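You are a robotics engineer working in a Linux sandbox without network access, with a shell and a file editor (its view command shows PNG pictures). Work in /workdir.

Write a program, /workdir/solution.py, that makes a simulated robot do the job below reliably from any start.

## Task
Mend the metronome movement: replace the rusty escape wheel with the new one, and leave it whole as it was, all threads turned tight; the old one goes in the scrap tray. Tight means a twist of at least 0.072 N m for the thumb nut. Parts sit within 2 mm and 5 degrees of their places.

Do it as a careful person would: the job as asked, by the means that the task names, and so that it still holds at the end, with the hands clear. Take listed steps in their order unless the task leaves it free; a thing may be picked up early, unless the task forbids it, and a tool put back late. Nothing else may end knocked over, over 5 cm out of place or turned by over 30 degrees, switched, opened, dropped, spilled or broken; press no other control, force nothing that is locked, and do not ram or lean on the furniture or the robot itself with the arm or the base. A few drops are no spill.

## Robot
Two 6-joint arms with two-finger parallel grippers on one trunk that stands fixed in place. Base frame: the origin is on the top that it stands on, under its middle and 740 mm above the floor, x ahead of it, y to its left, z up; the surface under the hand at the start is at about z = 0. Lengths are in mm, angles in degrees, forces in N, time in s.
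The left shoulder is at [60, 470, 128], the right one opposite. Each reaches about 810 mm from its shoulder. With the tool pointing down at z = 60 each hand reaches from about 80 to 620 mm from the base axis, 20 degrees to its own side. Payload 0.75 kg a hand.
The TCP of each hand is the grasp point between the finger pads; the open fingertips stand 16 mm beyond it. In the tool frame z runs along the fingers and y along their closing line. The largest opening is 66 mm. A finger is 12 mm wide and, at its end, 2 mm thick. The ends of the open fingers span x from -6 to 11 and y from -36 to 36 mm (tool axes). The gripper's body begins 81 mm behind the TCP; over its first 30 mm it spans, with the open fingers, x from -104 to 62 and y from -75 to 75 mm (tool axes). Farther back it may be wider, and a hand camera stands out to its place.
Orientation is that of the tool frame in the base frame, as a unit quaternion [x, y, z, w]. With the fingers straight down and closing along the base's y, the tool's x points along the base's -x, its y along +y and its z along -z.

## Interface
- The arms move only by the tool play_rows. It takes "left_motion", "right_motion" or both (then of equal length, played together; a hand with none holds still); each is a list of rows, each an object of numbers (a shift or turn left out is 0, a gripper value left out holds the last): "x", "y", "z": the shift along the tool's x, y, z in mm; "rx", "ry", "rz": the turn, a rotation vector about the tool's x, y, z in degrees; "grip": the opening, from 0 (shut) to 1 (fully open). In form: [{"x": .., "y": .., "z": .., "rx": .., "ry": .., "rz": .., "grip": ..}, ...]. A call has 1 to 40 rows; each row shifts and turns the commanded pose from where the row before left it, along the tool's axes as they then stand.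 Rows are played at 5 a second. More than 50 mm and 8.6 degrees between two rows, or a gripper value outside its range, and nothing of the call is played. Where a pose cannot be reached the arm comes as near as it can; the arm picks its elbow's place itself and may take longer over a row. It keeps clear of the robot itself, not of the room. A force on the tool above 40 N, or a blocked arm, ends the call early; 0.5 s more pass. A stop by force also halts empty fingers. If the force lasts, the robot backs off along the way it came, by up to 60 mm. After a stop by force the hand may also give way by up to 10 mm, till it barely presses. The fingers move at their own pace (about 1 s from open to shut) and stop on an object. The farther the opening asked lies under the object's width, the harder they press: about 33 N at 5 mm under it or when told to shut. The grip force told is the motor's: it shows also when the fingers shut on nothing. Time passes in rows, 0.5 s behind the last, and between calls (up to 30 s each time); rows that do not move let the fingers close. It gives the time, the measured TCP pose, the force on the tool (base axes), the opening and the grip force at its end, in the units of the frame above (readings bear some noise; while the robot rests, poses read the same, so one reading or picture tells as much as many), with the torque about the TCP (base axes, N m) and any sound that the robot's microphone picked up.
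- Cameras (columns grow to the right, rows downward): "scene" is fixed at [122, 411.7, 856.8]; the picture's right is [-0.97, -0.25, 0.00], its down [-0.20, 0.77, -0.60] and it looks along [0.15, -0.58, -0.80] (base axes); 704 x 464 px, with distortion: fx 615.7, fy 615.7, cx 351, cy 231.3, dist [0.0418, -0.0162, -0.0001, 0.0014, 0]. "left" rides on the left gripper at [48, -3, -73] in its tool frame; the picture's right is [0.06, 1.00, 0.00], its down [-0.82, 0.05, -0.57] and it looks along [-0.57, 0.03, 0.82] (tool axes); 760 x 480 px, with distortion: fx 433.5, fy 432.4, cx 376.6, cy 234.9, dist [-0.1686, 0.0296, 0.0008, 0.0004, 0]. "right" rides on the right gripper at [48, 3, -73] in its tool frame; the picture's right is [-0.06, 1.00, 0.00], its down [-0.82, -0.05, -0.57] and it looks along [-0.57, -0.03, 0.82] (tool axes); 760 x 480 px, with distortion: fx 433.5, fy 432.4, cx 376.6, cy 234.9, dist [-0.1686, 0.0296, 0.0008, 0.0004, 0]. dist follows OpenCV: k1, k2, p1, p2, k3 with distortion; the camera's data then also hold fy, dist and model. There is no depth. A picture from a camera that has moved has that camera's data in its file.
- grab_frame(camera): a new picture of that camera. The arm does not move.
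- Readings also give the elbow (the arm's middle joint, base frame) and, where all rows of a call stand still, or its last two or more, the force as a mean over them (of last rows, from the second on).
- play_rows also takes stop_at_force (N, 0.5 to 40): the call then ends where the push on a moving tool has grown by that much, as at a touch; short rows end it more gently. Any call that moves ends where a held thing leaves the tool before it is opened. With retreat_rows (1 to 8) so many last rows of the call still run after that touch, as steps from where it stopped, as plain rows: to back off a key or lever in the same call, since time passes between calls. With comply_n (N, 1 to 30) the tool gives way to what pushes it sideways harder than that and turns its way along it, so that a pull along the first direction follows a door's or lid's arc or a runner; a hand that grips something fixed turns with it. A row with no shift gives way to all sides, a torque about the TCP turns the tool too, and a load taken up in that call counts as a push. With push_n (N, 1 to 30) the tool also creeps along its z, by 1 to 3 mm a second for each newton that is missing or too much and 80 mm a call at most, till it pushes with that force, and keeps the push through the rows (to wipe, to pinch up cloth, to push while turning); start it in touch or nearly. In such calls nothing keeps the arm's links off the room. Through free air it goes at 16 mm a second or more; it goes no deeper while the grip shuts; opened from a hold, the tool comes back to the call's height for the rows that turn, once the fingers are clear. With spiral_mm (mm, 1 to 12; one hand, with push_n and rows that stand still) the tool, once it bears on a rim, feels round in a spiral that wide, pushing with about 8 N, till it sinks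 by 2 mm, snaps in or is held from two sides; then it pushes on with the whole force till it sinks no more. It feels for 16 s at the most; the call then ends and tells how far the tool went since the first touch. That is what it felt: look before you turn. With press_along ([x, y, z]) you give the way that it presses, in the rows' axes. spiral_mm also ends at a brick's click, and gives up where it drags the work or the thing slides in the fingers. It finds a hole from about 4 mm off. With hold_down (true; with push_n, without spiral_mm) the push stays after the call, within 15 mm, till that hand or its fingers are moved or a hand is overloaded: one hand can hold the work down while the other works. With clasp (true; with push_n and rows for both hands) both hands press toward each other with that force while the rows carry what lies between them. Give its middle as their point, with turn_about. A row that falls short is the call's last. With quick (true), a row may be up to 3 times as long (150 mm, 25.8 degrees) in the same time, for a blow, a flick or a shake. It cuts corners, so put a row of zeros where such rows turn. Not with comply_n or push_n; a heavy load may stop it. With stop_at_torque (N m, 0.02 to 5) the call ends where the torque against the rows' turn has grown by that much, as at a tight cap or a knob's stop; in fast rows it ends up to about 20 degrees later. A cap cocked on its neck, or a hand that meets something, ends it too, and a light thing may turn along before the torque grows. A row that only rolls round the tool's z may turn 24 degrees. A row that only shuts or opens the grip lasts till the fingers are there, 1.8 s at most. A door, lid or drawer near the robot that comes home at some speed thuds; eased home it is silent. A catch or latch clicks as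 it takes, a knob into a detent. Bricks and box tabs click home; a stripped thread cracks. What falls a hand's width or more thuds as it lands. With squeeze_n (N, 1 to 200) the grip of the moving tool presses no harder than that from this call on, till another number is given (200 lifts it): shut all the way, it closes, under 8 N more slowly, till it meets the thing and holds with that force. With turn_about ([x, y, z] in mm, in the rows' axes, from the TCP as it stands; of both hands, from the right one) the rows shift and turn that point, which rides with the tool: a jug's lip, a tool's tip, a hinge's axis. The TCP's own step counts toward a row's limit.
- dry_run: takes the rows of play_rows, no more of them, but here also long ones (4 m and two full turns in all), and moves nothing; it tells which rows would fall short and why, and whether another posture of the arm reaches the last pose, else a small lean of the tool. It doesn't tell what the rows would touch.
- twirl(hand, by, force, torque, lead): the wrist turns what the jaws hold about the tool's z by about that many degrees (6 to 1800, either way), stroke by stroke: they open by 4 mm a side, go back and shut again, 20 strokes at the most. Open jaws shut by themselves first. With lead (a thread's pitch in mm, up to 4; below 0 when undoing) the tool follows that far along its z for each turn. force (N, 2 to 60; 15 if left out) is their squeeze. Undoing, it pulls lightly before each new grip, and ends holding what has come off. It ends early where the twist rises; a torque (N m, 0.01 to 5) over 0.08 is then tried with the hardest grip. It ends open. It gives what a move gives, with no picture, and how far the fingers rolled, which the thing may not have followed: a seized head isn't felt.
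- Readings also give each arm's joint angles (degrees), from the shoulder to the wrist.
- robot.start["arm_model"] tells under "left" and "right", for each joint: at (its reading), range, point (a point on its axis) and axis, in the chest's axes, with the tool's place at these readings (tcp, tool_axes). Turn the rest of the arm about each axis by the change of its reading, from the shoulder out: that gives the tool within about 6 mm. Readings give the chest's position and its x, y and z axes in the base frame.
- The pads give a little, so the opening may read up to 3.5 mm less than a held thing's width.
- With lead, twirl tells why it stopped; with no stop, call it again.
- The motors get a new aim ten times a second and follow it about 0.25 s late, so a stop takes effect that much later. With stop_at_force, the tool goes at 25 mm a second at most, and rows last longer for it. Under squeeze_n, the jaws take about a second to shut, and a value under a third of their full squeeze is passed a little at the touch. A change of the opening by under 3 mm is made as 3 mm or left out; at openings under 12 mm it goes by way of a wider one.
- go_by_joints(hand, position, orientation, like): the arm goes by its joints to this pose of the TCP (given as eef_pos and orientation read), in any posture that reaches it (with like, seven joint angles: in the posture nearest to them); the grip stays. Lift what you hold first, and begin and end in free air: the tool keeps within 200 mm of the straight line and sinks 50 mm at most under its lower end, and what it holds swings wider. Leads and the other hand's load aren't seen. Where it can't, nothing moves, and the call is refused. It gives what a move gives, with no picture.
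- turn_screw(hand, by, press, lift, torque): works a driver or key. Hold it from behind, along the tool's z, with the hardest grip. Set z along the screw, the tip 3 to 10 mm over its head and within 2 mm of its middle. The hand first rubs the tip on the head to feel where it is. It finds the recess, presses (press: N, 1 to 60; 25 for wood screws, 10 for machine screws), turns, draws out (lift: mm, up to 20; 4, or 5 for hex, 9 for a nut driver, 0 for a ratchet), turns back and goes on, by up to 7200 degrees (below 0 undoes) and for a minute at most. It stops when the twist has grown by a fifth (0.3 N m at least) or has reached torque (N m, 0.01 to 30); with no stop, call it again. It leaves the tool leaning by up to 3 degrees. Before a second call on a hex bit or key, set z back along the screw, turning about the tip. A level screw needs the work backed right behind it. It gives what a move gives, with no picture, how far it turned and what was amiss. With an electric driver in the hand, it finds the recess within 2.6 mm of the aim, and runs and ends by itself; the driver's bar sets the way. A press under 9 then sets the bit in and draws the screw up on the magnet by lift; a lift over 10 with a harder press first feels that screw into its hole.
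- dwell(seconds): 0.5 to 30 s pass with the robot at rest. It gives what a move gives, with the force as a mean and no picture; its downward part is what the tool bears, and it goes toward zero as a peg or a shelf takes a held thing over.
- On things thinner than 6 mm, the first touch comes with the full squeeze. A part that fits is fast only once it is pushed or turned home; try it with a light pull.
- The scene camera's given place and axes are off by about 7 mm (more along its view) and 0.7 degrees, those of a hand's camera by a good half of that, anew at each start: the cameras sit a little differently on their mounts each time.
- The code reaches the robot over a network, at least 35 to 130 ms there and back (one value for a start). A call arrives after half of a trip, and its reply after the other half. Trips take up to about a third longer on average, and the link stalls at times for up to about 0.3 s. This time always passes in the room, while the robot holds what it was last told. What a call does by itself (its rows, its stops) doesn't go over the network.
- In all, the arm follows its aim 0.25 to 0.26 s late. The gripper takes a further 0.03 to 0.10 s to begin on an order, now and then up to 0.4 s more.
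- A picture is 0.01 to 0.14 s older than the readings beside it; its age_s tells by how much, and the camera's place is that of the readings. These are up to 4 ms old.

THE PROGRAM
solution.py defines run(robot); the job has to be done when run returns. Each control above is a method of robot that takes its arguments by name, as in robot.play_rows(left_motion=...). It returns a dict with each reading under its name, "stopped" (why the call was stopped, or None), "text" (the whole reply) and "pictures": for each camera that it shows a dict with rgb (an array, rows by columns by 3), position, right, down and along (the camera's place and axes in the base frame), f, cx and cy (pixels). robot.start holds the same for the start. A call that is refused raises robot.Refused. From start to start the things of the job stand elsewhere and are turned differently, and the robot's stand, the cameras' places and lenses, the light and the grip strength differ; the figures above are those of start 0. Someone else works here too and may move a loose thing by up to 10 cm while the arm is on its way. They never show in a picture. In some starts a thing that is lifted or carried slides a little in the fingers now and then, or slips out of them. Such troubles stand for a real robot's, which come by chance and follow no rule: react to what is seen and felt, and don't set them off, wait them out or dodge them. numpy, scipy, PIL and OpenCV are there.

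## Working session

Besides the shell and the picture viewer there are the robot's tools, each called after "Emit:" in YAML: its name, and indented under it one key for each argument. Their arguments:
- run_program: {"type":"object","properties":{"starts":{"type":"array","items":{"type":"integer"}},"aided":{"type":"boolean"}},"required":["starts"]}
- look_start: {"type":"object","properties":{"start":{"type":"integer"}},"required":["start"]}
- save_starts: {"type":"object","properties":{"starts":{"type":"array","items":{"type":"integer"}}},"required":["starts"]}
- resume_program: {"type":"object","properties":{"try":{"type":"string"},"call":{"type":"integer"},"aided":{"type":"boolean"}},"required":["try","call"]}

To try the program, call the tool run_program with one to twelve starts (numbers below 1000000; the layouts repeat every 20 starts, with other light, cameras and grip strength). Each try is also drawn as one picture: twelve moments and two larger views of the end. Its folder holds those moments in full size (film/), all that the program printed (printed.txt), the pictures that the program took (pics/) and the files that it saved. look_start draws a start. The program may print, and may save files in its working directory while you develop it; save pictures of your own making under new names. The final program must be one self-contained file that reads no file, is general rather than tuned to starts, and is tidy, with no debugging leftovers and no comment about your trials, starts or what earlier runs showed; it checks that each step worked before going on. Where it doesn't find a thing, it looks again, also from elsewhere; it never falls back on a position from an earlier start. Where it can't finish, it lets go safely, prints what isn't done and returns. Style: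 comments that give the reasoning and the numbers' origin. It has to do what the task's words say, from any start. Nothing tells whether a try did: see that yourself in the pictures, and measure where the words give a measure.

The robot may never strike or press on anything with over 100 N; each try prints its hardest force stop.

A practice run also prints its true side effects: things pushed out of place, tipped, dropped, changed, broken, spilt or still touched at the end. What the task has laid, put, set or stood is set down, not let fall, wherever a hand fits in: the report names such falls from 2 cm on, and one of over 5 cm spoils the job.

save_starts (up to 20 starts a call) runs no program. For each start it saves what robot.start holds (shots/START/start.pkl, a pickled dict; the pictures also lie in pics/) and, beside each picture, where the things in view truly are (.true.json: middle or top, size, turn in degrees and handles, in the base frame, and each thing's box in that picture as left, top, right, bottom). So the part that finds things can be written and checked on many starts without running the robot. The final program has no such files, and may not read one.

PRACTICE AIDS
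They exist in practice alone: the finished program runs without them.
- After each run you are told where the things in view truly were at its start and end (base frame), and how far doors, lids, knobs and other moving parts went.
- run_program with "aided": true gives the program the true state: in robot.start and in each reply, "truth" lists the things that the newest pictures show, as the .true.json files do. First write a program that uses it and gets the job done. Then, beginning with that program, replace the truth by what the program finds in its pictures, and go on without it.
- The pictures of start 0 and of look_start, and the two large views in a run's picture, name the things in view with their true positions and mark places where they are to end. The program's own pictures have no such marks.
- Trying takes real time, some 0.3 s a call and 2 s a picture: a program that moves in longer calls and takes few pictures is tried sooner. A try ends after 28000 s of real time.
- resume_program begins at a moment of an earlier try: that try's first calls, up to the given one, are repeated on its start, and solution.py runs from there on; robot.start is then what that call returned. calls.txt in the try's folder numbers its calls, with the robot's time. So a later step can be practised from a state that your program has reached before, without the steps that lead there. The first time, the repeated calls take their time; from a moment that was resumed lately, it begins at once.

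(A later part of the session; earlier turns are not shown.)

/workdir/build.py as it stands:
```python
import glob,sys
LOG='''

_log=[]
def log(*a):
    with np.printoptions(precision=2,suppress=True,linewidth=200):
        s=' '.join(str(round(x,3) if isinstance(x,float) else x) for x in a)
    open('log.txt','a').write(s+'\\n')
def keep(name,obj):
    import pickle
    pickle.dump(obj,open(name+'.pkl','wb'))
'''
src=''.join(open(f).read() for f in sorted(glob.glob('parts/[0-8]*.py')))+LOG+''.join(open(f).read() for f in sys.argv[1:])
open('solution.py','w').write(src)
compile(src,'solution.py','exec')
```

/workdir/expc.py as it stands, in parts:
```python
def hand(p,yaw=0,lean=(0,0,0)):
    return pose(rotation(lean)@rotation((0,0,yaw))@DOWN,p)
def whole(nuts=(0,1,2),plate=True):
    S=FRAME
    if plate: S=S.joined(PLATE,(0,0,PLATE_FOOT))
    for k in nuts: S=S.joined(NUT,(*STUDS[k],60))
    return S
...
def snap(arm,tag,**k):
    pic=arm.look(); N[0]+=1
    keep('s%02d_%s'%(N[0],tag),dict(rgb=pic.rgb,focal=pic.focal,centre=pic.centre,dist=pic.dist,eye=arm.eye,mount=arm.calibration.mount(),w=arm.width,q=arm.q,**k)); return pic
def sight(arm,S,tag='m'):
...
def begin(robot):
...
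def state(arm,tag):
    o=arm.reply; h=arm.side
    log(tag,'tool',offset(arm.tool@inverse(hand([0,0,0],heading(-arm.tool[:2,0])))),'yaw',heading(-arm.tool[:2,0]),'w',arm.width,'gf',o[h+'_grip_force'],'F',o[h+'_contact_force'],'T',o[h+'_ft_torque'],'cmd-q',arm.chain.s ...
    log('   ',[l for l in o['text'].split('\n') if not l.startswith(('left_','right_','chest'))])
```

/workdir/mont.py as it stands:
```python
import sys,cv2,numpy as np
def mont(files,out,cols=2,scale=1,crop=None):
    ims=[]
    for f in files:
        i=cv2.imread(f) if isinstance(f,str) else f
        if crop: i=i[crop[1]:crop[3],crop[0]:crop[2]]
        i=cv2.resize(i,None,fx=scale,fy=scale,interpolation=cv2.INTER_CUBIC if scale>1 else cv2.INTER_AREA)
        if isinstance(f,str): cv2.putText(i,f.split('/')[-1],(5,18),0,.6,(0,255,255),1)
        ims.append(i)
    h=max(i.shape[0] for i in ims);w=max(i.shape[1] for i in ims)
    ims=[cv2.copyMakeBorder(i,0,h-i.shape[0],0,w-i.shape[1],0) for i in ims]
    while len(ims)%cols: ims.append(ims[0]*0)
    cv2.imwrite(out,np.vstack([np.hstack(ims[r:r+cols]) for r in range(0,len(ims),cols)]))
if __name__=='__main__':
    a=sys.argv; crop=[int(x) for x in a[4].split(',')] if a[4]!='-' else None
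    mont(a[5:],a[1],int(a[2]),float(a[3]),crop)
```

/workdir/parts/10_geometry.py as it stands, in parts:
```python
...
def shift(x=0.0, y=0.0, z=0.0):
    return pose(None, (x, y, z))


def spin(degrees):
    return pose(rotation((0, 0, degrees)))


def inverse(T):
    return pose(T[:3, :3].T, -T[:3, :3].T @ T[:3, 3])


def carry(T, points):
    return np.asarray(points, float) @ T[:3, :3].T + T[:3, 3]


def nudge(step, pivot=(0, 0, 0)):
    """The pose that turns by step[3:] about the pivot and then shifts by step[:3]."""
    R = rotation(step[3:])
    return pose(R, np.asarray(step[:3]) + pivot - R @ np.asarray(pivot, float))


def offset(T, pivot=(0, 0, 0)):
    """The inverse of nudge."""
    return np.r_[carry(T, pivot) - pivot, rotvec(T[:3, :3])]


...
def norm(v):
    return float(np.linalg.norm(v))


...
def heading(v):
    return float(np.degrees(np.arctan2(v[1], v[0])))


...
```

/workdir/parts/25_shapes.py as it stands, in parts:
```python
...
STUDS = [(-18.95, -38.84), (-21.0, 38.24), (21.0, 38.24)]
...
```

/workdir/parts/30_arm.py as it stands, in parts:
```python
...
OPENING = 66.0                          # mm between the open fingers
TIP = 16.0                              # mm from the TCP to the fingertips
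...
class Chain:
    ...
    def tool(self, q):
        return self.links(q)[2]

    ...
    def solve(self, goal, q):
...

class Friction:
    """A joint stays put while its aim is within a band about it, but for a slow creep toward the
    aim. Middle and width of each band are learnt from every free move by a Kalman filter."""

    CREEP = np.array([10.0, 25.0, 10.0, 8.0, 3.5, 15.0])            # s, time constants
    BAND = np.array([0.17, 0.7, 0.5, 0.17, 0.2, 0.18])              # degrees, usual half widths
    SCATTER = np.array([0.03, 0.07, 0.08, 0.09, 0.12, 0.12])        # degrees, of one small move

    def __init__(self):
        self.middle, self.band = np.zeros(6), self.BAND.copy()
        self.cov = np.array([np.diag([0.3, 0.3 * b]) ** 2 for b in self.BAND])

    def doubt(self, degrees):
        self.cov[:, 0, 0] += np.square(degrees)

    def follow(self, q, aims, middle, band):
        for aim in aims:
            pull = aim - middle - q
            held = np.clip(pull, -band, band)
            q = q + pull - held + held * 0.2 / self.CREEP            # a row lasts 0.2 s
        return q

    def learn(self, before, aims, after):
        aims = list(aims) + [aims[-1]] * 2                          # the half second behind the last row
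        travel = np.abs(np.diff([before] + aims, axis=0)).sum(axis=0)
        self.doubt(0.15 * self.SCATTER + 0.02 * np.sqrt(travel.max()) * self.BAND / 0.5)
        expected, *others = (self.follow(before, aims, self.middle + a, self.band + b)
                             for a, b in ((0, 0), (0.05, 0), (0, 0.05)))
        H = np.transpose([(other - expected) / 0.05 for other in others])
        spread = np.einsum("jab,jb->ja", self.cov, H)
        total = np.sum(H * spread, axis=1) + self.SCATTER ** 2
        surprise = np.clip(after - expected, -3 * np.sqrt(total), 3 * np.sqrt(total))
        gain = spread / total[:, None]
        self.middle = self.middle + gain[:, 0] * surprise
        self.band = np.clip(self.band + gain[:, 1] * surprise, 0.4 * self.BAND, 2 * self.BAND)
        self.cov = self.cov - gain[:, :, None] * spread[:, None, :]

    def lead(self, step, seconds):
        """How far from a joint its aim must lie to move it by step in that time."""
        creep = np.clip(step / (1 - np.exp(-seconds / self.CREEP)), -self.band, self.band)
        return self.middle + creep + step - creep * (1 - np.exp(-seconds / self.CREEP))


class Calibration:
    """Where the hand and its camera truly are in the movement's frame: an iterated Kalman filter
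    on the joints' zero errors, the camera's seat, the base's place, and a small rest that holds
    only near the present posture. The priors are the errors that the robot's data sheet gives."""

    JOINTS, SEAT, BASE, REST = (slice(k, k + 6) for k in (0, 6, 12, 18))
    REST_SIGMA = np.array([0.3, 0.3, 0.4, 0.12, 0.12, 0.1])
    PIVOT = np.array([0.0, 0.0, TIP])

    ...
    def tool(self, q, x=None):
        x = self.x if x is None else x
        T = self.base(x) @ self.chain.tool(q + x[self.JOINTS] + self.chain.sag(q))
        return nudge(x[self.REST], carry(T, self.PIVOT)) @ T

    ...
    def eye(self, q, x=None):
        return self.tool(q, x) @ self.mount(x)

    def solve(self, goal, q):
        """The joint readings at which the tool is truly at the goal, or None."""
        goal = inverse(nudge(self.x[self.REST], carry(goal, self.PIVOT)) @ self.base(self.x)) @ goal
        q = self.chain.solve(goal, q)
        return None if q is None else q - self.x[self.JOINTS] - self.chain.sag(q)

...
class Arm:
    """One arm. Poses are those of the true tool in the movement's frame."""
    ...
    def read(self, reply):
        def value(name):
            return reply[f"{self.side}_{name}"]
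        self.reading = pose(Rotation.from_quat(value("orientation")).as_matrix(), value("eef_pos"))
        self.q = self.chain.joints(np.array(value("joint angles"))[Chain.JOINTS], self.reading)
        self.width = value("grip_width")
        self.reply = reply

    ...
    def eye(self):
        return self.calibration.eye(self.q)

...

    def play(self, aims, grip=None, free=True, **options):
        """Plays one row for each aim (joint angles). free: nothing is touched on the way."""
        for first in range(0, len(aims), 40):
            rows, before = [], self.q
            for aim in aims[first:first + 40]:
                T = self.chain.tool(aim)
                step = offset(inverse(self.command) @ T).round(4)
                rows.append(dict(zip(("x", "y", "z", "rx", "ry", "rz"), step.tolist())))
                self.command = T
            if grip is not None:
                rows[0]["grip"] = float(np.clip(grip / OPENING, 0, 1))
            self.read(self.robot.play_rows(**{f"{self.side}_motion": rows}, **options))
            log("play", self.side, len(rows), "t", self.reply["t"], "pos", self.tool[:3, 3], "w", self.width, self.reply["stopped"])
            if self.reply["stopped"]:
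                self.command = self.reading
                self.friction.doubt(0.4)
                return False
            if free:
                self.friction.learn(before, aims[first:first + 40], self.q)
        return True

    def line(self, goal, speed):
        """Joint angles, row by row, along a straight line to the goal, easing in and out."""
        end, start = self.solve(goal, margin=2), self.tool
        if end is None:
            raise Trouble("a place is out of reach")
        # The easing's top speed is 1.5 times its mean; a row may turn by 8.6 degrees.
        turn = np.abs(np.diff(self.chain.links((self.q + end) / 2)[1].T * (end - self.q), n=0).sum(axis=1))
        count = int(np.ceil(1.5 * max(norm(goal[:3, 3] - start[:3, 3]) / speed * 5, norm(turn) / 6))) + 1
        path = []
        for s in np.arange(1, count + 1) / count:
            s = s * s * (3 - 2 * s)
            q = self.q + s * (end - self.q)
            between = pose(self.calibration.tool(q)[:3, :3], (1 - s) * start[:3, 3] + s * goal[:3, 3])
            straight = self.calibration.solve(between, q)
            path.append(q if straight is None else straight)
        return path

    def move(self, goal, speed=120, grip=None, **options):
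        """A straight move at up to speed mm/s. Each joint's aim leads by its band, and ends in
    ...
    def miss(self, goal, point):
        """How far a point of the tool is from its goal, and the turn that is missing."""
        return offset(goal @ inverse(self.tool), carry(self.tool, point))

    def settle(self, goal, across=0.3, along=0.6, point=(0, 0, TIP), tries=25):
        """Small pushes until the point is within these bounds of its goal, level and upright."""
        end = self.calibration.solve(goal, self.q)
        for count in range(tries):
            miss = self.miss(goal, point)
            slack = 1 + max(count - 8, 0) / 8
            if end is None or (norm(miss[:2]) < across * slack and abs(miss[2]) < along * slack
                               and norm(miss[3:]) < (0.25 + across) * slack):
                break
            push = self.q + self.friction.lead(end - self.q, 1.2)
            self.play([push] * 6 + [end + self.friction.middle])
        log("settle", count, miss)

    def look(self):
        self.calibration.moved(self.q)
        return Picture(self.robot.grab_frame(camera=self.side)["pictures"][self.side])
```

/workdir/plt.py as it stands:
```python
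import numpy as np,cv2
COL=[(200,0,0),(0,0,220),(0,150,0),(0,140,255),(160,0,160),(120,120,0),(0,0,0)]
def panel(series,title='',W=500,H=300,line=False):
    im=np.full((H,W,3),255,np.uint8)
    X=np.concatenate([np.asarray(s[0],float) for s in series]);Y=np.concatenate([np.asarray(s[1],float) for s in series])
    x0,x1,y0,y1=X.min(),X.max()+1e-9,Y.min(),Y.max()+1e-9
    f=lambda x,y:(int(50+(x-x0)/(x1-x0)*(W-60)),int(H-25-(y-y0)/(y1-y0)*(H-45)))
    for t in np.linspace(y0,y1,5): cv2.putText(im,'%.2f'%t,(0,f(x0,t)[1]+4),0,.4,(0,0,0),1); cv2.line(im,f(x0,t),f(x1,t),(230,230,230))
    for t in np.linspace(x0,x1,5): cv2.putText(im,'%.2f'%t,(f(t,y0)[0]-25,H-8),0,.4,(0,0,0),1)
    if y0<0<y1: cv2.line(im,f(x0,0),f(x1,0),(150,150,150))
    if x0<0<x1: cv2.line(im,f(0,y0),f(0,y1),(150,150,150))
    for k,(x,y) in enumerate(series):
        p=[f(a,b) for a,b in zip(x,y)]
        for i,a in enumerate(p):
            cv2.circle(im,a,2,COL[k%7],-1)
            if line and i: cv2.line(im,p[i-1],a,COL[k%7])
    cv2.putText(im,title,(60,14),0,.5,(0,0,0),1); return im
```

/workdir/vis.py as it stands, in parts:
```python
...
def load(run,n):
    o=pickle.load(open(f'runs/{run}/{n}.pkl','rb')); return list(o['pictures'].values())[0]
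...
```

Emit:
run_program:
  starts: [3]

```text
start 3: the program ran to its end; ended at 206 s after 107 calls; force stops 0; side effects: none; picture: runs/013_start3/film.png
truly, at the start (base frame, mm): spring barrel middle [300.0, 40.0, 45.0], turned -90.0 degrees; centre wheel middle [294.0, 17.0, 45.0], turned -90.0 degrees; new wheel middle [237.0, -83.0, 25.0], turned -103.0 degrees; front plate middle [300.0, 20.0, 66.0], turned -90.0 degrees; thumb nut middle [279.0, 58.0, 66.0], turned -90.0 degrees; thumb nut middle [321.0, 58.0, 66.0], turned -90.0 degrees; thumb nut middle [281.0, -19.0, 66.0], turned -90.0 degrees; rusty escape wheel middle [304.0, 1.0, 45.0], turned -90.0 degrees; scrap tray top [380.0, -115.0, 17.0], turned -90.0 degrees; metronome case middle [388.0, -242.0, 58.0], turned 0.0 degrees; scrap tray middle [380.0, -115.0, 23.0], turned -90.0 degrees; movement frame middle [300.0, 20.0, 41.0], turned -90.0 degrees; metronome workboard middle [335.0, 20.0, 13.0], turned -90.0 degrees; metronome leaflet middle [611.0, -73.0, 133.0], turned -91.0 degrees
truly, at the end (base frame, mm): spring barrel middle [300.0, 40.0, 45.0], turned -90.0 degrees; centre wheel middle [294.0, 17.0, 45.0], turned -90.0 degrees; new wheel middle [237.0, -83.0, 25.0], turned -103.0 degrees; front plate middle [300.0, 20.0, 66.0], turned -90.0 degrees; thumb nut middle [279.0, 58.0, 66.0], turned -90.0 degrees; thumb nut middle [321.0, 58.0, 66.0], turned -90.0 degrees; thumb nut middle [281.0, -19.0, 66.0], turned -90.0 degrees; rusty escape wheel middle [304.0, 1.0, 45.0], turned -90.0 degrees; scrap tray top [380.0, -115.0, 17.0], turned -90.0 degrees; scrap tray middle [380.0, -115.0, 23.0], turned -90.0 degrees; movement frame middle [300.0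, 20.0, 41.0], turned -90.0 degrees; metronome case middle [388.0, -242.0, 58.0], turned 0.0 degrees; metronome workboard middle [335.0, 20.0, 13.0], turned -90.0 degrees; metronome leaflet middle [611.0, -73.0, 133.0], turned -91.0 degrees
```

```bash
cd /workdir && python - <<'EOF'
import pickle,numpy as np
from plt import *
from mont import mont
D=pickle.load(open('runs/013_start3/D.pkl','rb')); n=np.arange(len(D))
print([(i,e['tag']) for i,e in enumerate(D) if i==0 or D[i-1]['tag']!=e['tag']])
ims=[]
for j in range(3): ims.append(panel([(n,[e['F'][h][j] for e in D]) for h in (0,1)],f'F {j}',950,260,True))
ims.append(panel([(n[1:],np.diff([e['t'] for e in D]))],'dt',950,260,True))
for j in (0,2,4,5): ims.append(panel([(n,[e['q'][h][j]-D[0]['q'][h][j] for e in D]) for h in (0,1)],f'q {j}',950,260,True))
mont(ims,'pics/a.png',2)
EOF
```

```text
[(0, 'zero'), (4, 'acc.03'), (14, 'acc.1'), (24, 'pm.3'), (32, 'pm1'), (40, 'z1'), (48, 'z2'), (56, 'z4'), (64, 'rz.2'), (72, 'rz1'), (80, 'rz5'), (88, 'grip'), (96, 'same')]
```

View /workdir/pics/a.png

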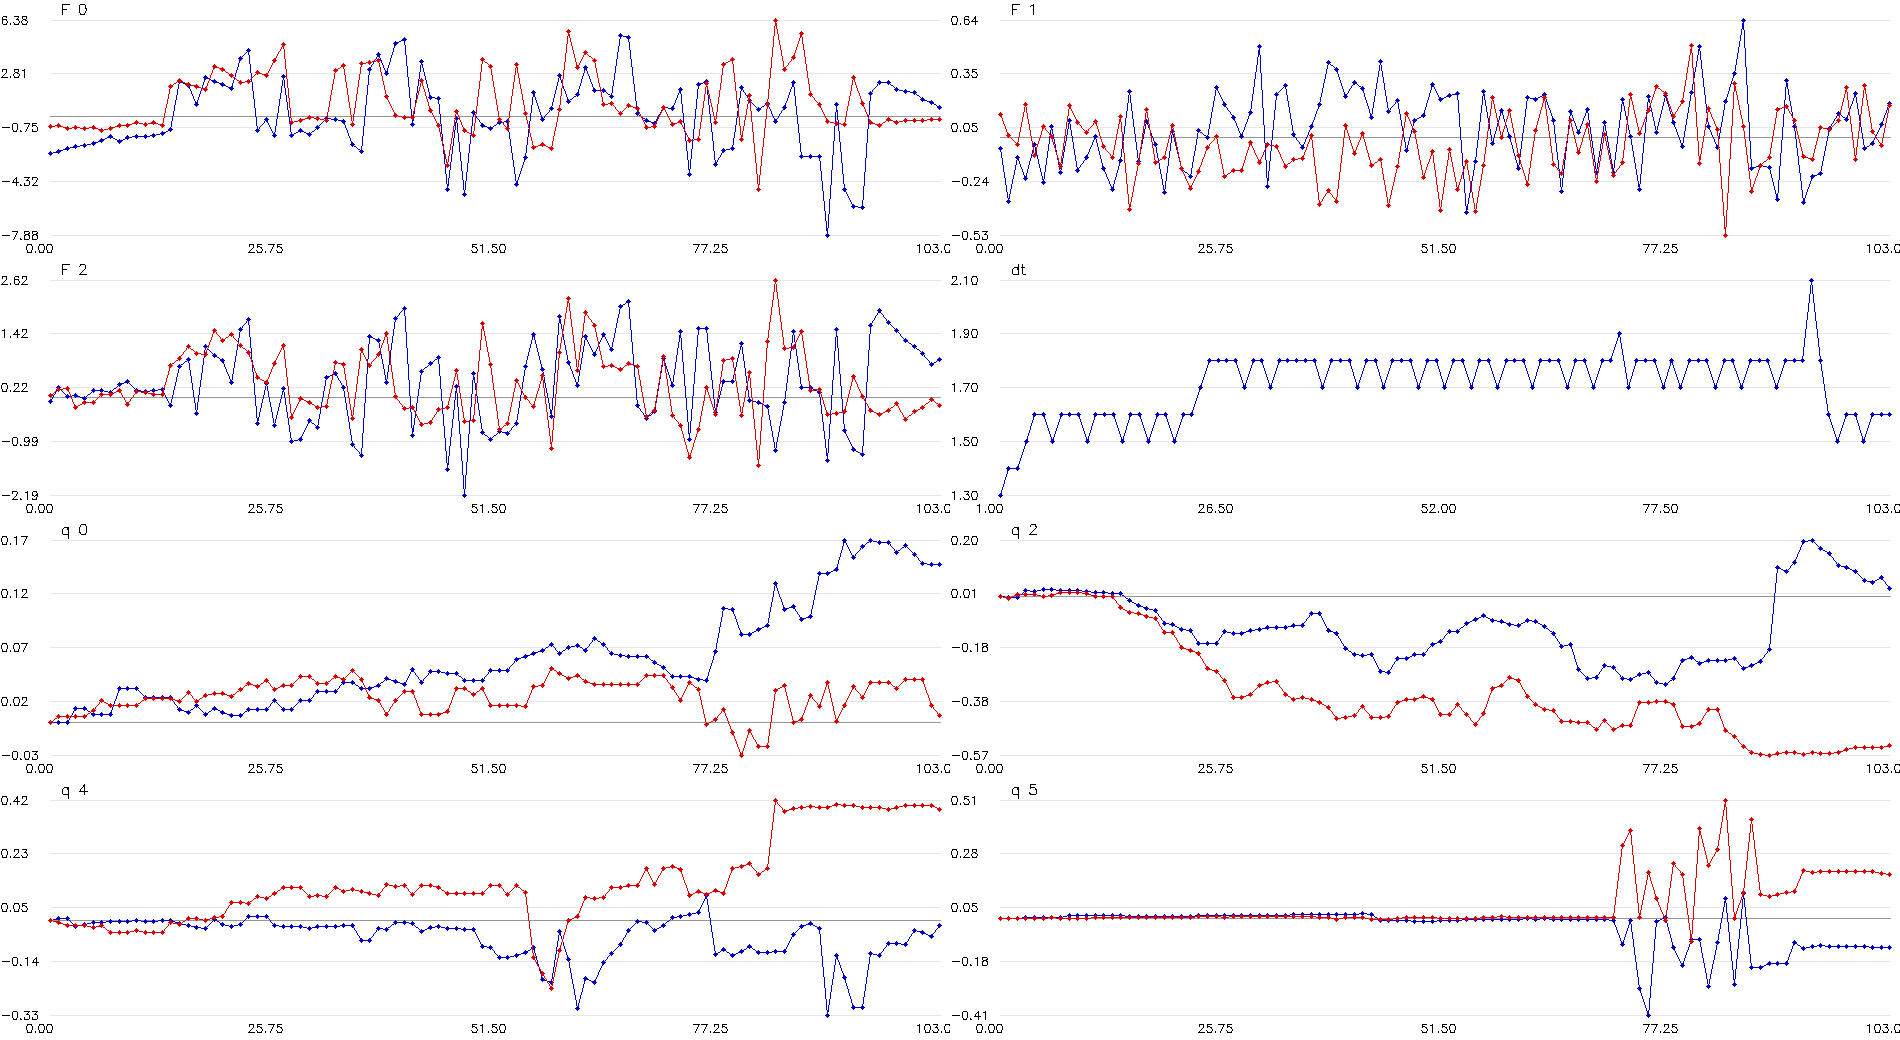

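```bash
cd /workdir && python - <<'EOF'
s=open('parts/30_arm.py').read()
a=s.index('class Friction:'); b=s.index('class Calibration:')
s=s[:a]+'''class Friction:
    """A joint stays put while its aim is within a band about it, but for a slow creep toward the
    aim. Every moving call scatters the aims by about a millimetre at the tool, so a joint that
    slips lands coarsely, while one that only creeps can be steered finely. The middle and width
    of each band are learnt from every free move by a Kalman filter."""

    CREEP = np.array([12.0, 25.0, 13.0, 10.0, 9.0, 15.0])           # s, time constants
    BAND = np.array([0.16, 0.8, 0.6, 0.3, 0.35, 0.3])               # degrees, usual half widths
    SCATTER = np.array([0.06, 0.15, 0.2, 0.13, 0.17, 0.16])         # degrees, of the aims

    def __init__(self):
        self.middle, self.band = np.zeros(6), self.BAND.copy()
        self.cov = np.array([np.diag([0.3, 0.25 * b]) ** 2 for b in self.BAND])

    def doubt(self, degrees):
        self.cov[:, 0, 0] += np.square(degrees)

    def follow(self, q, aims, middle, band):
        for aim in aims:
            pull = aim - middle - q
            held = np.clip(pull, -band, band)
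            q = q + pull - held + held * 0.2 / self.CREEP            # a row lasts 0.2 s
        return q

    def learn(self, before, aims, after):
        aims = list(aims) + [aims[-1]] * 3                          # the pause behind the last row
        travel = np.abs(np.diff([before] + aims, axis=0)).sum(axis=0).max()
        self.doubt(self.SCATTER * (0.1 + 0.1 * np.sqrt(travel)))
        expected, *others = (self.follow(before, aims, self.middle + a, self.band + b)
                             for a, b in ((0, 0), (0.05, 0), (0, 0.05)))
        H = np.transpose([(other - expected) / 0.05 for other in others])
        spread = np.einsum("jab,jb->ja", self.cov, H)
        shaken = min(travel / 10, 1)
        total = np.sum(H * spread, axis=1) + self.SCATTER ** 2 * (H[:, 0] ** 2 + shaken ** 2) + 0.015 ** 2
        surprise = np.clip(after - expected, -2.5 * np.sqrt(total), 2.5 * np.sqrt(total))
        gain = spread / total[:, None]
        self.middle = self.middle + gain[:, 0] * surprise
        self.band = np.clip(self.band + gain[:, 1] * surprise, 0.5 * self.BAND, 1.6 * self.BAND)
        self.cov = self.cov - gain[:, :, None] * spread[:, None, :]

    def lead(self, step, seconds, share=0.6):
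        """How far from a joint its aim should lie for it to creep by step in that time."""
        return self.middle + np.clip(step * self.CREEP / seconds, -share * self.BAND, share * self.BAND)


'''+s[b:]
open('parts/30_arm.py','w').write(s)
EOF
cat > exp2.py <<'EOF'
def run(robot):
    arm=Arm(robot,'left'); goal=hand([320,80,120],-90); rng=np.random.default_rng(0)
    arm.move(goal); end=arm.solve(goal); F=arm.friction; E=np.eye(6); D=[]
    for v in range(9):
        arm.move(hand([320,80,150]+np.r_[rng.uniform(-40,40,2),0]*(v%2),-90)); arm.move(goal,60)
        for k in range(9):
            q0=arm.q.copy(); m=F.middle.copy(); miss=arm.miss(goal,(0,0,16))
            push=arm.q+F.lead(end-arm.q,3.,[.5,.75,1.][v%3]); aims=[push]*10
            t0=arm.reply['t']; arm.play(aims)
            D.append(dict(v=v,q0=q0,q=arm.q.copy(),end=end,aims=aims,m=m,b=F.band.copy(),miss=miss,dt=arm.reply['t']-t0))
    keep('D',D)
EOF
python build.py expc.py exp2.py
```

```text
(no output)
```

Emit:
run_program:
  starts: [3,12]

```text
start 3: the program ran to its end; ended at 251 s after 100 calls; force stops 0; side effects: none; picture: runs/014_start3/film.png
truly, at the start (base frame, mm): spring barrel middle [300.0, 40.0, 45.0], turned -90.0 degrees; centre wheel middle [294.0, 17.0, 45.0], turned -90.0 degrees; new wheel middle [237.0, -83.0, 25.0], turned -103.0 degrees; front plate middle [300.0, 20.0, 66.0], turned -90.0 degrees; thumb nut middle [279.0, 58.0, 66.0], turned -90.0 degrees; thumb nut middle [321.0, 58.0, 66.0], turned -90.0 degrees; thumb nut middle [281.0, -19.0, 66.0], turned -90.0 degrees; rusty escape wheel middle [304.0, 1.0, 45.0], turned -90.0 degrees; scrap tray top [380.0, -115.0, 17.0], turned -90.0 degrees; metronome case middle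 [388.0, -242.0, 58.0], turned 0.0 degrees; scrap tray middle [380.0, -115.0, 23.0], turned -90.0 degrees; movement frame middle [300.0, 20.0, 41.0], turned -90.0 degrees; metronome workboard middle [335.0, 20.0, 13.0], turned -90.0 degrees; metronome leaflet middle [611.0, -73.0, 133.0], turned -91.0 degrees
truly, at the end (base frame, mm): spring barrel middle [300.0, 40.0, 45.0], turned -90.0 degrees; centre wheel middle [294.0, 17.0, 45.0], turned -90.0 degrees; new wheel middle [237.0, -83.0, 25.0], turned -103.0 degrees; front plate middle [300.0, 20.0, 66.0], turned -90.0 degrees; thumb nut middle [279.0, 58.0, 66.0], turned -90.0 degrees; thumb nut middle [321.0, 58.0, 66.0], turned -90.0 degrees; thumb nut middle [281.0, -19.0, 66.0], turned -90.0 degrees; rusty escape wheel middle [304.0, 1.0, 45.0], turned -90.0 degrees; scrap tray top [380.0, -115.0, 17.0], turned -90.0 degrees; movement frame middle [300.0, 20.0, 41.0], turned -90.0 degrees; metronome workboard middle [335.0, 20.0, 13.0], turned -90.0 degrees; metronome case middle [388.0, -242.0, 58.0], turned 0.0 degrees; scrap tray middle [380.0, -115.0, 23.0], turned -90.0 degrees; metronome leaflet middle [611.0, -73.0, 133.0], turned -91.0 degrees

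start 12: the program ran to its end; ended at 245 s after 100 calls; force stops 0; side effects: none; picture: runs/014_start12/film.png
truly, at the start (base frame, mm): spring barrel middle [300.0, 90.0, 45.0], turned -90.0 degrees; centre wheel middle [294.0, 67.0, 45.0], turned -90.0 degrees; new wheel middle [198.0, -85.0, 25.0], turned -1.0 degrees; front plate middle [300.0, 70.0, 66.0], turned -90.0 degrees; thumb nut middle [279.0, 108.0, 66.0], turned -90.0 degrees; thumb nut middle [321.0, 108.0, 66.0], turned -90.0 degrees; thumb nut middle [281.0, 31.0, 66.0], turned -90.0 degrees; rusty escape wheel middle [304.0, 51.0, 45.0], turned -90.0 degrees; scrap tray top [380.0, -65.0, 17.0], turned -90.0 degrees; scrap tray middle [380.0, -65.0, 23.0], turned -90.0 degrees; metronome case middle [388.0, -192.0, 58.0], turned 0.0 degrees; movement frame middle [300.0, 70.0, 41.0], turned -90.0 degrees; metronome workboard middle [335.0, 70.0, 13.0], turned -90.0 degrees; metronome leaflet middle [597.0, 57.0, 133.0], turned -90.0 degrees
truly, at the end (base frame, mm): spring barrel middle [300.0, 90.0, 45.0], turned -90.0 degrees; centre wheel middle [294.0, 67.0, 45.0], turned -90.0 degrees; new wheel middle [198.0, -85.0, 25.0], turned -1.0 degrees; front plate middle [300.0, 70.0, 66.0], turned -90.0 degrees; thumb nut middle [279.0, 108.0, 66.0], turned -90.0 degrees; thumb nut middle [321.0, 108.0, 66.0], turned -90.0 degrees; thumb nut middle [281.0, 31.0, 66.0], turned -90.0 degrees; rusty escape wheel middle [304.0, 51.0, 45.0], turned -90.0 degrees; scrap tray top [380.0, -65.0, 17.0], turned -90.0 degrees; movement frame middle [300.0, 70.0, 41.0], turned -90.0 degrees; metronome workboard middle [335.0, 70.0, 13.0], turned -90.0 degrees; scrap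 tray middle [380.0, -65.0, 23.0], turned -90.0 degrees; metronome case middle [388.0, -192.0, 58.0], turned 0.0 degrees; metronome leaflet middle [597.0, 57.0, 133.0], turned -90.0 degrees
```

```bash
cd /workdir && cat > id5.py <<'EOF'
import pickle,numpy as np,sys
from plt import *
from mont import mont
np.set_printoptions(precision=2,suppress=True,linewidth=200,floatmode='fixed')
DD=[pickle.load(open(f'runs/{r}/D.pkl','rb')) for r in sys.argv[1:]]
ims=[]
for D in DD:
    for v in range(9):
        d=[e for e in D if e['v']==v]
        print(v,'xy',np.array([np.hypot(*e['miss'][:2]) for e in d]),'z',np.array([e['miss'][2] for e in d]))
    print(D[-1]['m'],D[-1]['b'])
for j in range(6): ims.append(panel([([e['aims'][0][j]-e['m'][j]-e['q0'][j] for e in D],[e['q'][j]-e['q0'][j] for e in D]) for D in DD],f'dq {j}',600,330))
mont(ims,'pics/a.png',3)
EOF
python id5.py 014_start3 014_start12
```

```text
0 xy [1.27 1.26 2.20 1.00 0.72 0.73 1.40 1.13 1.13] z [ 0.68  0.79  0.67 -1.52 -1.09  0.10 -0.76 -0.89  0.09]
1 xy [1.24 1.01 1.02 1.40 0.43 0.44 1.07 0.80 1.40] z [ 1.98  1.50  1.22  1.81  2.83  0.60  1.60  1.20 -1.95]
2 xy [0.64 0.98 1.37 0.85 0.94 0.92 0.85 0.39 1.10] z [ 0.43  0.63  0.10  0.07 -0.32 -0.31 -0.03 -0.19 -0.20]
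3 xy [1.32 1.01 0.86 0.45 0.75 0.54 0.45 0.33 0.24] z [ 1.29  0.61  0.10 -0.10 -0.19 -0.32 -0.10 -0.30 -0.30]
4 xy [0.98 1.01 1.96 0.93 0.91 1.62 0.61 0.90 1.37] z [ 2.19  1.80  1.83  1.79  2.27  1.72  0.58  0.18 -1.34]
5 xy [0.30 0.94 0.60 0.29 0.08 0.05 0.55 0.49 0.53] z [ 1.88  1.21  0.71  0.42  0.20  0.11 -0.92 -0.37  0.78]
6 xy [1.91 1.35 1.50 2.65 2.08 1.04 0.73 0.37 0.88] z [1.52 1.09 0.70 0.89 0.85 1.60 1.48 1.60 0.36]
7 xy [2.12 2.71 1.37 0.28 0.08 0.14 0.58 0.21 0.45] z [1.37 2.27 3.07 2.29 1.80 1.47 1.30 0.89 0.21]
8 xy [0.38 1.02 0.83 0.92 0.91 0.58 0.31 0.64 0.23] z [ 0.01  0.86  0.02 -0.18  0.01 -0.08 -0.08 -0.48 -0.28]
[-0.12 -0.02 -0.00  0.05 -0.17 -0.12] [0.12 0.84 0.44 0.26 0.36 0.25]
0 xy [2.02 1.82 1.60 1.87 1.80 1.73 1.44 1.45 1.67] z [-5.21 -5.22 -4.70 -3.83 -3.74 -3.60 -3.60 -3.42 -2.82]
1 xy [2.53 2.53 2.09 1.80 1.93 1.93 1.98 1.98 2.15] z [ 0.36 -0.10 -0.46 -0.30 -0.20 -0.20 -0.20 -0.11 -0.09]
2 xy [1.89 1.88 1.52 1.49 1.35 1.19 0.93 1.43 0.63] z [6.19 1.71 1.29 1.41 1.27 1.01 0.78 1.49 0.91]
3 xy [2.27 1.41 1.63 1.33 0.85 0.24 0.41 0.23 0.23] z [2.92 2.08 1.58 0.53 0.50 0.12 0.16 0.16 0.07]
4 xy [1.86 1.30 1.25 1.76 1.43 1.18 1.09 0.67 0.56] z [4.30 2.11 0.58 2.81 2.57 2.39 2.32 1.62 1.62]
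5 xy [2.13 1.22 1.16 0.98 0.81 0.41 0.77 0.72 0.13] z [ 0.91  0.31  0.03 -0.18  0.13  0.03 -1.28 -0.80 -0.41]
6 xy [2.11 2.08 2.15 2.13 1.99 1.66 1.52 0.74 0.61] z [3.90 3.49 3.03 2.49 2.30 1.79 1.31 0.91 0.67]
7 xy [1.85 1.25 0.58 0.22 0.18 1.20 0.74 0.74 0.42] z [ 0.92  0.54  0.50  0.20 -0.10 -0.90  0.41 -0.19 -0.41]
8 xy [1.59 1.42 1.11 1.46 1.88 1.39 0.34 2.21 2.85] z [ 1.38 -0.21 -0.34 -0.51 -0.50  0.71 -1.61  3.29  2.12]
[-0.17 -0.31  0.08  0.30 -0.11 -0.11] [0.19 0.92 0.86 0.22 0.19 0.21]
```

View /workdir/pics/a.png

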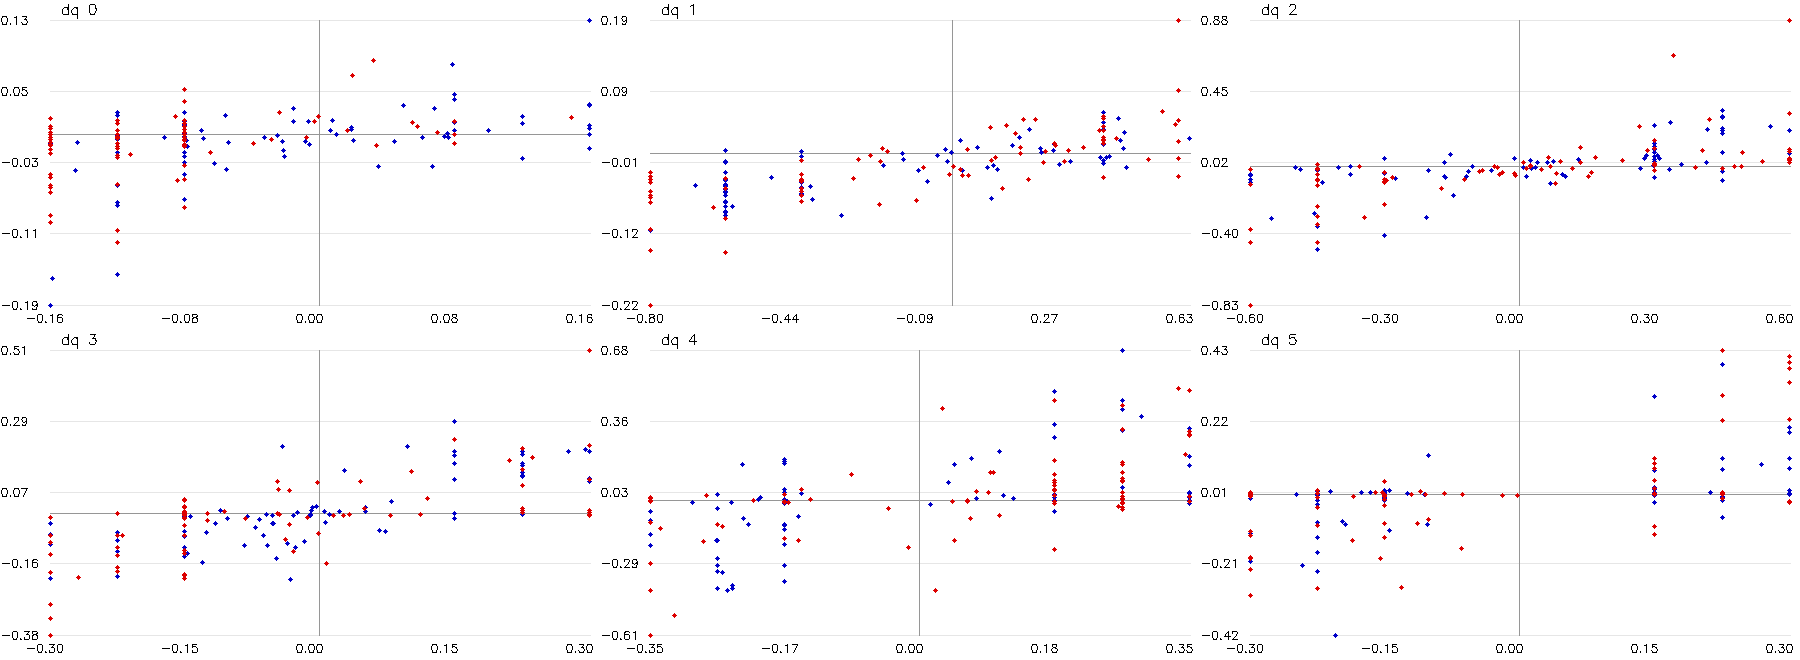

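```bash
cd /workdir && python - <<'EOF'
s=open('parts/30_arm.py').read()
a=s.index('    def play(self, aims'); b=s.index('    def line(self')
s=s[:a]+'''    def rows(self, aims):
        """One row for each aim (joint angles)."""
        rows = []
        for aim in aims:
            T = self.chain.tool(aim)
            step = offset(inverse(self.command) @ T)
            if np.abs(step).max() < 0.06:       # the robot takes so small a row for standing still
                step = np.zeros(6)
            rows.append(dict(zip(("x", "y", "z", "rx", "ry", "rz"), step.tolist())))
            self.command = self.command @ nudge(step)
        return rows

    def rolls(self, degrees, pace=24):
        """Rows that turn the last joint alone; positive is anticlockwise seen from behind the hand."""
        count = int(np.ceil(abs(degrees) / pace))
        self.command = self.command @ spin(-degrees)
        return [{"rz": -float(degrees) / count} for _ in range(count)]

    @staticmethod
    def grips(width):
        return [{"grip": float(np.clip(width / OPENING, 0, 1))}]

    def send(self, rows, **options):
        """Plays the rows; False if they were stopped."""
        self.read(self.robot.play_rows(**{f"{self.side}_motion": rows}, **options))
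        log("play", self.side, len(rows), "t", self.reply["t"], "pos", self.tool[:3, 3], "w", self.width, self.reply["stopped"])
        if self.reply["stopped"]:
            self.command = self.reading
            self.friction.doubt(0.4)
        return not self.reply["stopped"]

    def play(self, aims, grip=None, free=True, **options):
        """free: nothing is touched on the way, so that the move tells about the friction."""
        for first in range(0, len(aims), 40):
            before, part = self.q, aims[first:first + 40]
            rows = self.rows(part)
            if grip is not None:
                rows[0].update(self.grips(grip)[0])
            if not self.send(rows, **options):
                return False
            if free:
                self.friction.learn(before, part, self.q)
        return True

'''+s[b:]
a=s.index('    def settle(self'); b=s.index('    def look(self')
s=s[:a]+'''    def settle(self, goal, across=0.3, along=0.6, point=(0, 0, TIP), tries=20):
        """Small pushes until a point of the tool is within these bounds of its goal. The wrist's
        joints only stick or jump, so they rest unless they are well off, and the three big joints
        make up for them."""
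        end = self.calibration.solve(goal, self.q)
        friction = self.friction
        for count in range(tries):
            miss = self.miss(goal, point)
            slack = 1 + max(count - 6, 0) / 8
            if end is None or (norm(miss[:2]) < across * slack and abs(miss[2]) < along * slack
                               and norm(miss[3:]) < (0.4 + across) * slack):
                break
            step = end - self.q
            step[3:] *= np.abs(step[3:]) > 0.25 + across / 2
            J = np.transpose([carry(self.calibration.tool(self.q + 0.01 * e), point)
                              - carry(self.tool, point) for e in np.eye(6)]) / 0.01
            step[:3] = np.linalg.solve(J[:, :3], miss[:3] - J[:, 3:] @ step[3:])
            slips = np.abs(step) > (0.06, 0.25, 0.3, 0, 0, 0)
            creep = np.clip(step * friction.CREEP / 2.5, -0.55 * friction.band, 0.55 * friction.band)
            lead = np.where(slips, 0.8 * friction.band * np.sign(step) + 0.7 * step, creep)
            rest = self.q + friction.middle + np.where(slips, step, creep)
            self.play([self.q + friction.middle + lead] * 3 + [rest] * 5)
        self.play([self.q + friction.middle])
        log("settle", count, miss, self.miss(goal, point))

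'''+s[b:]
open('parts/30_arm.py','w').write(s)
EOF
cat > exp1.py <<'EOF'
def run(robot):
    arm,other,sg=begin(robot)
    x,y=STUDS[2]
    q=arm.solve(hand([x,y,100],0)); yaw=-165-q[5]
    arm.move(hand([x,y,100],yaw),grip=24); sight(arm,whole())
    arm.move(hand([x,y,79],yaw),40); arm.settle(hand([x,y,79],yaw),.5,1); sight(arm,whole()); arm.settle(hand([x,y,79],yaw),.5,1)
    state(arm,'before')
    for k in range(8):
        arm.send(arm.grips(0),squeeze_n=15); state(arm,'shut')
        arm.send(arm.rolls(330)); state(arm,'turned')
        snap(arm,'tw')
        z=arm.tool[2,3]
        arm.play([arm.solve(hand([x,y,z+4],heading(-arm.tool[:2,0])))+arm.friction.middle+[0,-arm.friction.band[1],0,0,0,0]]*3,free=False); state(arm,'pull')
        if arm.tool[2,3]>z+2.5: break
        arm.play([arm.q+arm.friction.middle],free=False)
        arm.send(arm.grips(23)+arm.rolls(-330)); state(arm,'back')
        arm.settle(hand([x,y,z],yaw),.7,1.5)
    else: return
    arm.move(shift(0,0,25)@arm.tool,40); snap(arm,'held')
EOF
python build.py expc.py exp1.py
```

```text
(no output)
```

Emit:
run_program:
  starts: [3]
  aided: true

```text
start 3: the program crashed; ended at 109 s after 52 calls; force stops 0; side effects: clock nut is still touched; picture: runs/015_start3/film.png
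truly, at the start (base frame, mm): spring barrel middle [300.0, 40.0, 45.0], turned -90.0 degrees; centre wheel middle [294.0, 17.0, 45.0], turned -90.0 degrees; new wheel middle [237.0, -83.0, 25.0], turned -103.0 degrees; front plate middle [300.0, 20.0, 66.0], turned -90.0 degrees; thumb nut middle [279.0, 58.0, 66.0], turned -90.0 degrees; thumb nut middle [321.0, 58.0, 66.0], turned -90.0 degrees; thumb nut middle [281.0, -19.0, 66.0], turned -90.0 degrees; rusty escape wheel middle [304.0, 1.0, 45.0], turned -90.0 degrees; scrap tray top [380.0, -115.0, 17.0], turned -90.0 degrees; metronome case middle [388.0, -242.0, 58.0], turned 0.0 degrees; scrap tray middle [380.0, -115.0, 23.0], turned -90.0 degrees; movement frame middle [300.0, 20.0, 41.0], turned -90.0 degrees; metronome workboard middle [335.0, 20.0, 13.0], turned -90.0 degrees; metronome leaflet middle [611.0, -73.0, 133.0], turned -91.0 degrees
truly, at the end (base frame, mm): spring barrel middle [298.0, 43.0, 45.0], turned -87.0 degrees; centre wheel middle [293.0, 19.0, 45.0], turned -87.0 degrees; new wheel middle [237.0, -83.0, 25.0], turned -103.0 degrees; front plate middle [299.0, 23.0, 66.0], turned -87.0 degrees; thumb nut middle [276.0, 60.0, 66.0], turned -87.0 degrees; thumb nut middle [317.0, 62.0, 66.0], turned -172.0 degrees; thumb nut middle [282.0, -17.0, 66.0], turned -87.0 degrees; scrap tray top [380.0, -115.0, 17.0], turned -90.0 degrees; movement frame middle [298.0, 23.0, 41.0], turned -87.0 degrees; metronome workboard middle [335.0, 20.0, 13.0], turned -90.0 degrees; scrap tray middle [380.0, -115.0, 23.0], turned -90.0 degrees; metronome case middle [388.0, -242.0, 58.0], turned 0.0 degrees; metronome leaflet middle [611.0, -73.0, 133.0], turned -91.0 degrees; teal t-shirt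 middle [308.0, -631.0, 32.0], its own corners (two of the hem, then the upper outer ends) [[229.0, -635.0, 1.0], [301.0, -627.0, 1.0], [358.0, -729.0, 1.0], [253.0, -554.0, 1.0]], the middle of its top edge [392.0, -653.0, 5.0], 20% lying open
Traceback (most recent call last):
  File "solution.py", line 782, in run
    arm.settle(hand([x,y,z],yaw),.7,1.5)
    ~~~~~~~~~~^^^^^^^^^^^^^^^^^^^^^^^^^^
  File "solution.py", line 703, in settle
    self.play([self.q + friction.middle + lead] * 3 + [rest] * 5)
    ~~~~~~~~~^^^^^^^^^^^^^^^^^^^^^^^^^^^^^^^^^^^^^^^^^^^^^^^^^^^^
  File "solution.py", line 643, in play
    if not self.send(rows, **options):
           ~~~~~~~~~^^^^^^^^^^^^^^^^^
  File "solution.py", line 629, in send
    self.read(self.robot.play_rows(**{f"{self.side}_motion": rows}, **options))
              ~~~~~~~~~~~~~~~~~~~~^^^^^^^^^^^^^^^^^^^^^^^^^^^^^^^^^^^^^^^^^^^^
Refused: row 1 steps farther than a row can; nothing moved
```

```bash
cd /workdir && grep -v "^    \[" runs/015_start3/log.txt | tail -n +23 | cut -c1-230
```

```text
   x [-0.08  0.16 -0.42  2.26  2.54  0.81] [13.6   5.6   0.14 -0.    0.01  1.49] [ 0.08 -0.12 -0.33 -0.    0.01  0.04]
play left 7 t 48.0 pos [19.75 37.63 81.58] w 24.2 None
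play left 8 t 50.2 pos [19.79 38.44 80.92] w 24.2 None
play left 8 t 52.4 pos [19.93 38.21 81.05] w 24.2 None
play left 8 t 54.5 pos [20.94 38.22 81.01] w 24.2 None
play left 8 t 56.7 pos [21.25 38.27 81.11] w 24.2 None
play left 8 t 58.9 pos [21.6  37.33 81.  ] w 24.2 None
play left 8 t 61.1 pos [22.42 37.67 80.99] w 24.2 None
play left 8 t 63.2 pos [21.49 37.14 79.67] w 24.2 None
play left 8 t 65.4 pos [21.27 37.09 79.77] w 24.2 None
play left 8 t 67.6 pos [21.3  37.14 80.01] w 24.2 None
play left 8 t 69.8 pos [21.38 37.44 79.28] w 24.2 None
play left 8 t 71.9 pos [21.82 37.94 79.36] w 24.2 None
play left 8 t 74.1 pos [21.59 37.94 79.55] w 24.2 None
play left 1 t 74.9 pos [21.57 37.97 79.69] w 24.2 None
settle 12 [-0.52  0.38 -0.55  0.29 -0.26 -0.52] [-0.5   0.36 -0.69  0.31 -0.25 -0.52]
sight m share 0.726 622 sg [1.  1.  1.  0.5 0.5 0.5] innov [ 0.07  0.01  0.06 -0.09  0.09 -0.05]
   x [-0.08  0.16 -0.41  2.24  2.54  0.8 ] [13.52  5.52  0.19  0.    0.01  1.5 ] [ 0.04 -0.13 -0.31  0.01 -0.    0.05]
play left 8 t 77.3 pos [21.57 38.22 79.11] w 24.2 None
play left 8 t 79.5 pos [20.28 38.08 78.61] w 24.2 None
play left 8 t 81.7 pos [21.34 38.48 79.05] w 24.2 None
play left 1 t 82.4 pos [21.52 37.65 78.73] w 24.2 None
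settle 3 [-0.32 -0.18 -0.05  0.2  -0.04 -0.72] [-0.52  0.71  0.27  0.43 -0.01 -0.64]
before tool [21.52 37.65 78.73 -0.43  0.01 -0.  ] yaw 138.727 w 24.2 gf 0.0 F [1.9, -4.3, -0.7] T [-0.06, -0.11, -0.01] cmd-q [ 0.   -0.    0.   -0.06  0.2   0.06]
play left 1 t 83.6 pos [21.7  37.74 78.82] w 14.0 None
shut tool [21.7  37.74 78.82 -0.44 -0.   -0.  ] yaw 138.74 w 14.0 gf 15.3 F [1.2, -1.0, 0.3] T [0.04, 0.17, 0.06] cmd-q [ 0.02  0.    0.01 -0.05  0.19  0.07]
play left 14 t 87.0 pos [21.36 37.29 79.66] w 13.3 None
turned tool [21.36 37.29 79.66 -0.52 -0.06 -0.  ] yaw 108.497 w 13.3 gf 14.8 F [-1.4, 2.6, -0.6] T [-0.12, -0.03, 0.03] cmd-q [-0.04  0.08  0.04 -0.03  0.18  0.24]
play left 3 t 88.2 pos [17.97 39.4  80.16] w 13.3 None
pull tool [17.97 39.4  80.16  0.45  0.45  0.  ] yaw 108.425 w 13.3 gf 15.2 F [-4.2, 7.4, -8.0] T [-0.3, -0.14, 0.01] cmd-q [-0.17 -0.8  -0.52 -0.13  0.03 -0.07]
play left 1 t 89.0 pos [17.97 39.39 80.08] w 13.3 None
play left 15 t 92.8 pos [17.83 39.22 80.18] w 23.0 None
back tool [17.83 39.22 80.18  0.43  0.44 -0.  ] yaw 138.78 w 23.0 gf 0.1 F [-0.9, -0.1, -2.2] T [-0.13, -0.02, 0.04] cmd-q [-0.02  0.    0.   -0.02  0.02 -0.38]
play left 8 t 95.0 pos [20.36 37.72 81.92] w 23.0 None
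play left 8 t 97.2 pos [22.07 37.12 81.42] w 23.0 None
play left 8 t 99.3 pos [21.47 38.71 79.15] w 23.0 None
play left 1 t 100.1 pos [21.14 39.12 79.28] w 23.0 None
settle 3 [-0.42 -0.46  0.57  0.03 -0.15 -0.4 ] [-0.08 -0.91  0.45 -0.11 -0.23 -0.4 ]
play left 1 t 101.7 pos [20.27 38.55 79.43] w 13.3 None
shut tool [20.27 38.55 79.43  0.05  0.25  0.  ] yaw 138.731 w 13.3 gf 14.9 F [0.2, 0.5, -0.2] T [0.33, 0.01, -0.03] cmd-q [-0.11  0.03 -0.02 -0.04 -0.1  -0.34]
play left 14 t 104.2 pos [28.78 46.39 78.94] w 0.0 stopped in row 8 (left hand): the held thing left the tool; the commanded pose is now the measured one
turned tool [28.78 46.39 78.94  0.61  0.01 -0.  ] yaw -49.174 w 0.0 gf 24.5 F [1.9, -4.4, 1.0] T [0.17, 0.17, 0.06] cmd-q [-0.04  0.32 -0.19 -0.14  0.38 -0.14]
play left 3 t 105.5 pos [28.51 45.94 79.71] w 0.0 None
pull tool [28.51 45.94 79.71  0.58  0.01 -0.  ] yaw -48.486 w 0.0 gf 24.3 F [3.2, 0.6, -4.3] T [0.17, -0.07, -0.03] cmd-q [ 1.11 -0.74 -0.6   0.34  0.18  0.3 ]
play left 1 t 106.2 pos [28.43 46.02 79.92] w 0.0 None
play left 15 t 109.0 pos [28.42 40.81 81.21] w 23.0 None
back tool [28.42 40.81 81.21 -0.49 -0.39 -0.  ] yaw 129.042 w 23.0 gf 1.1 F [4.0, -8.8, -0.5] T [0.1, 0.0, 0.08] cmd-q [  -0.25    0.05    0.21   -0.24    0.9  -147.72]
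```

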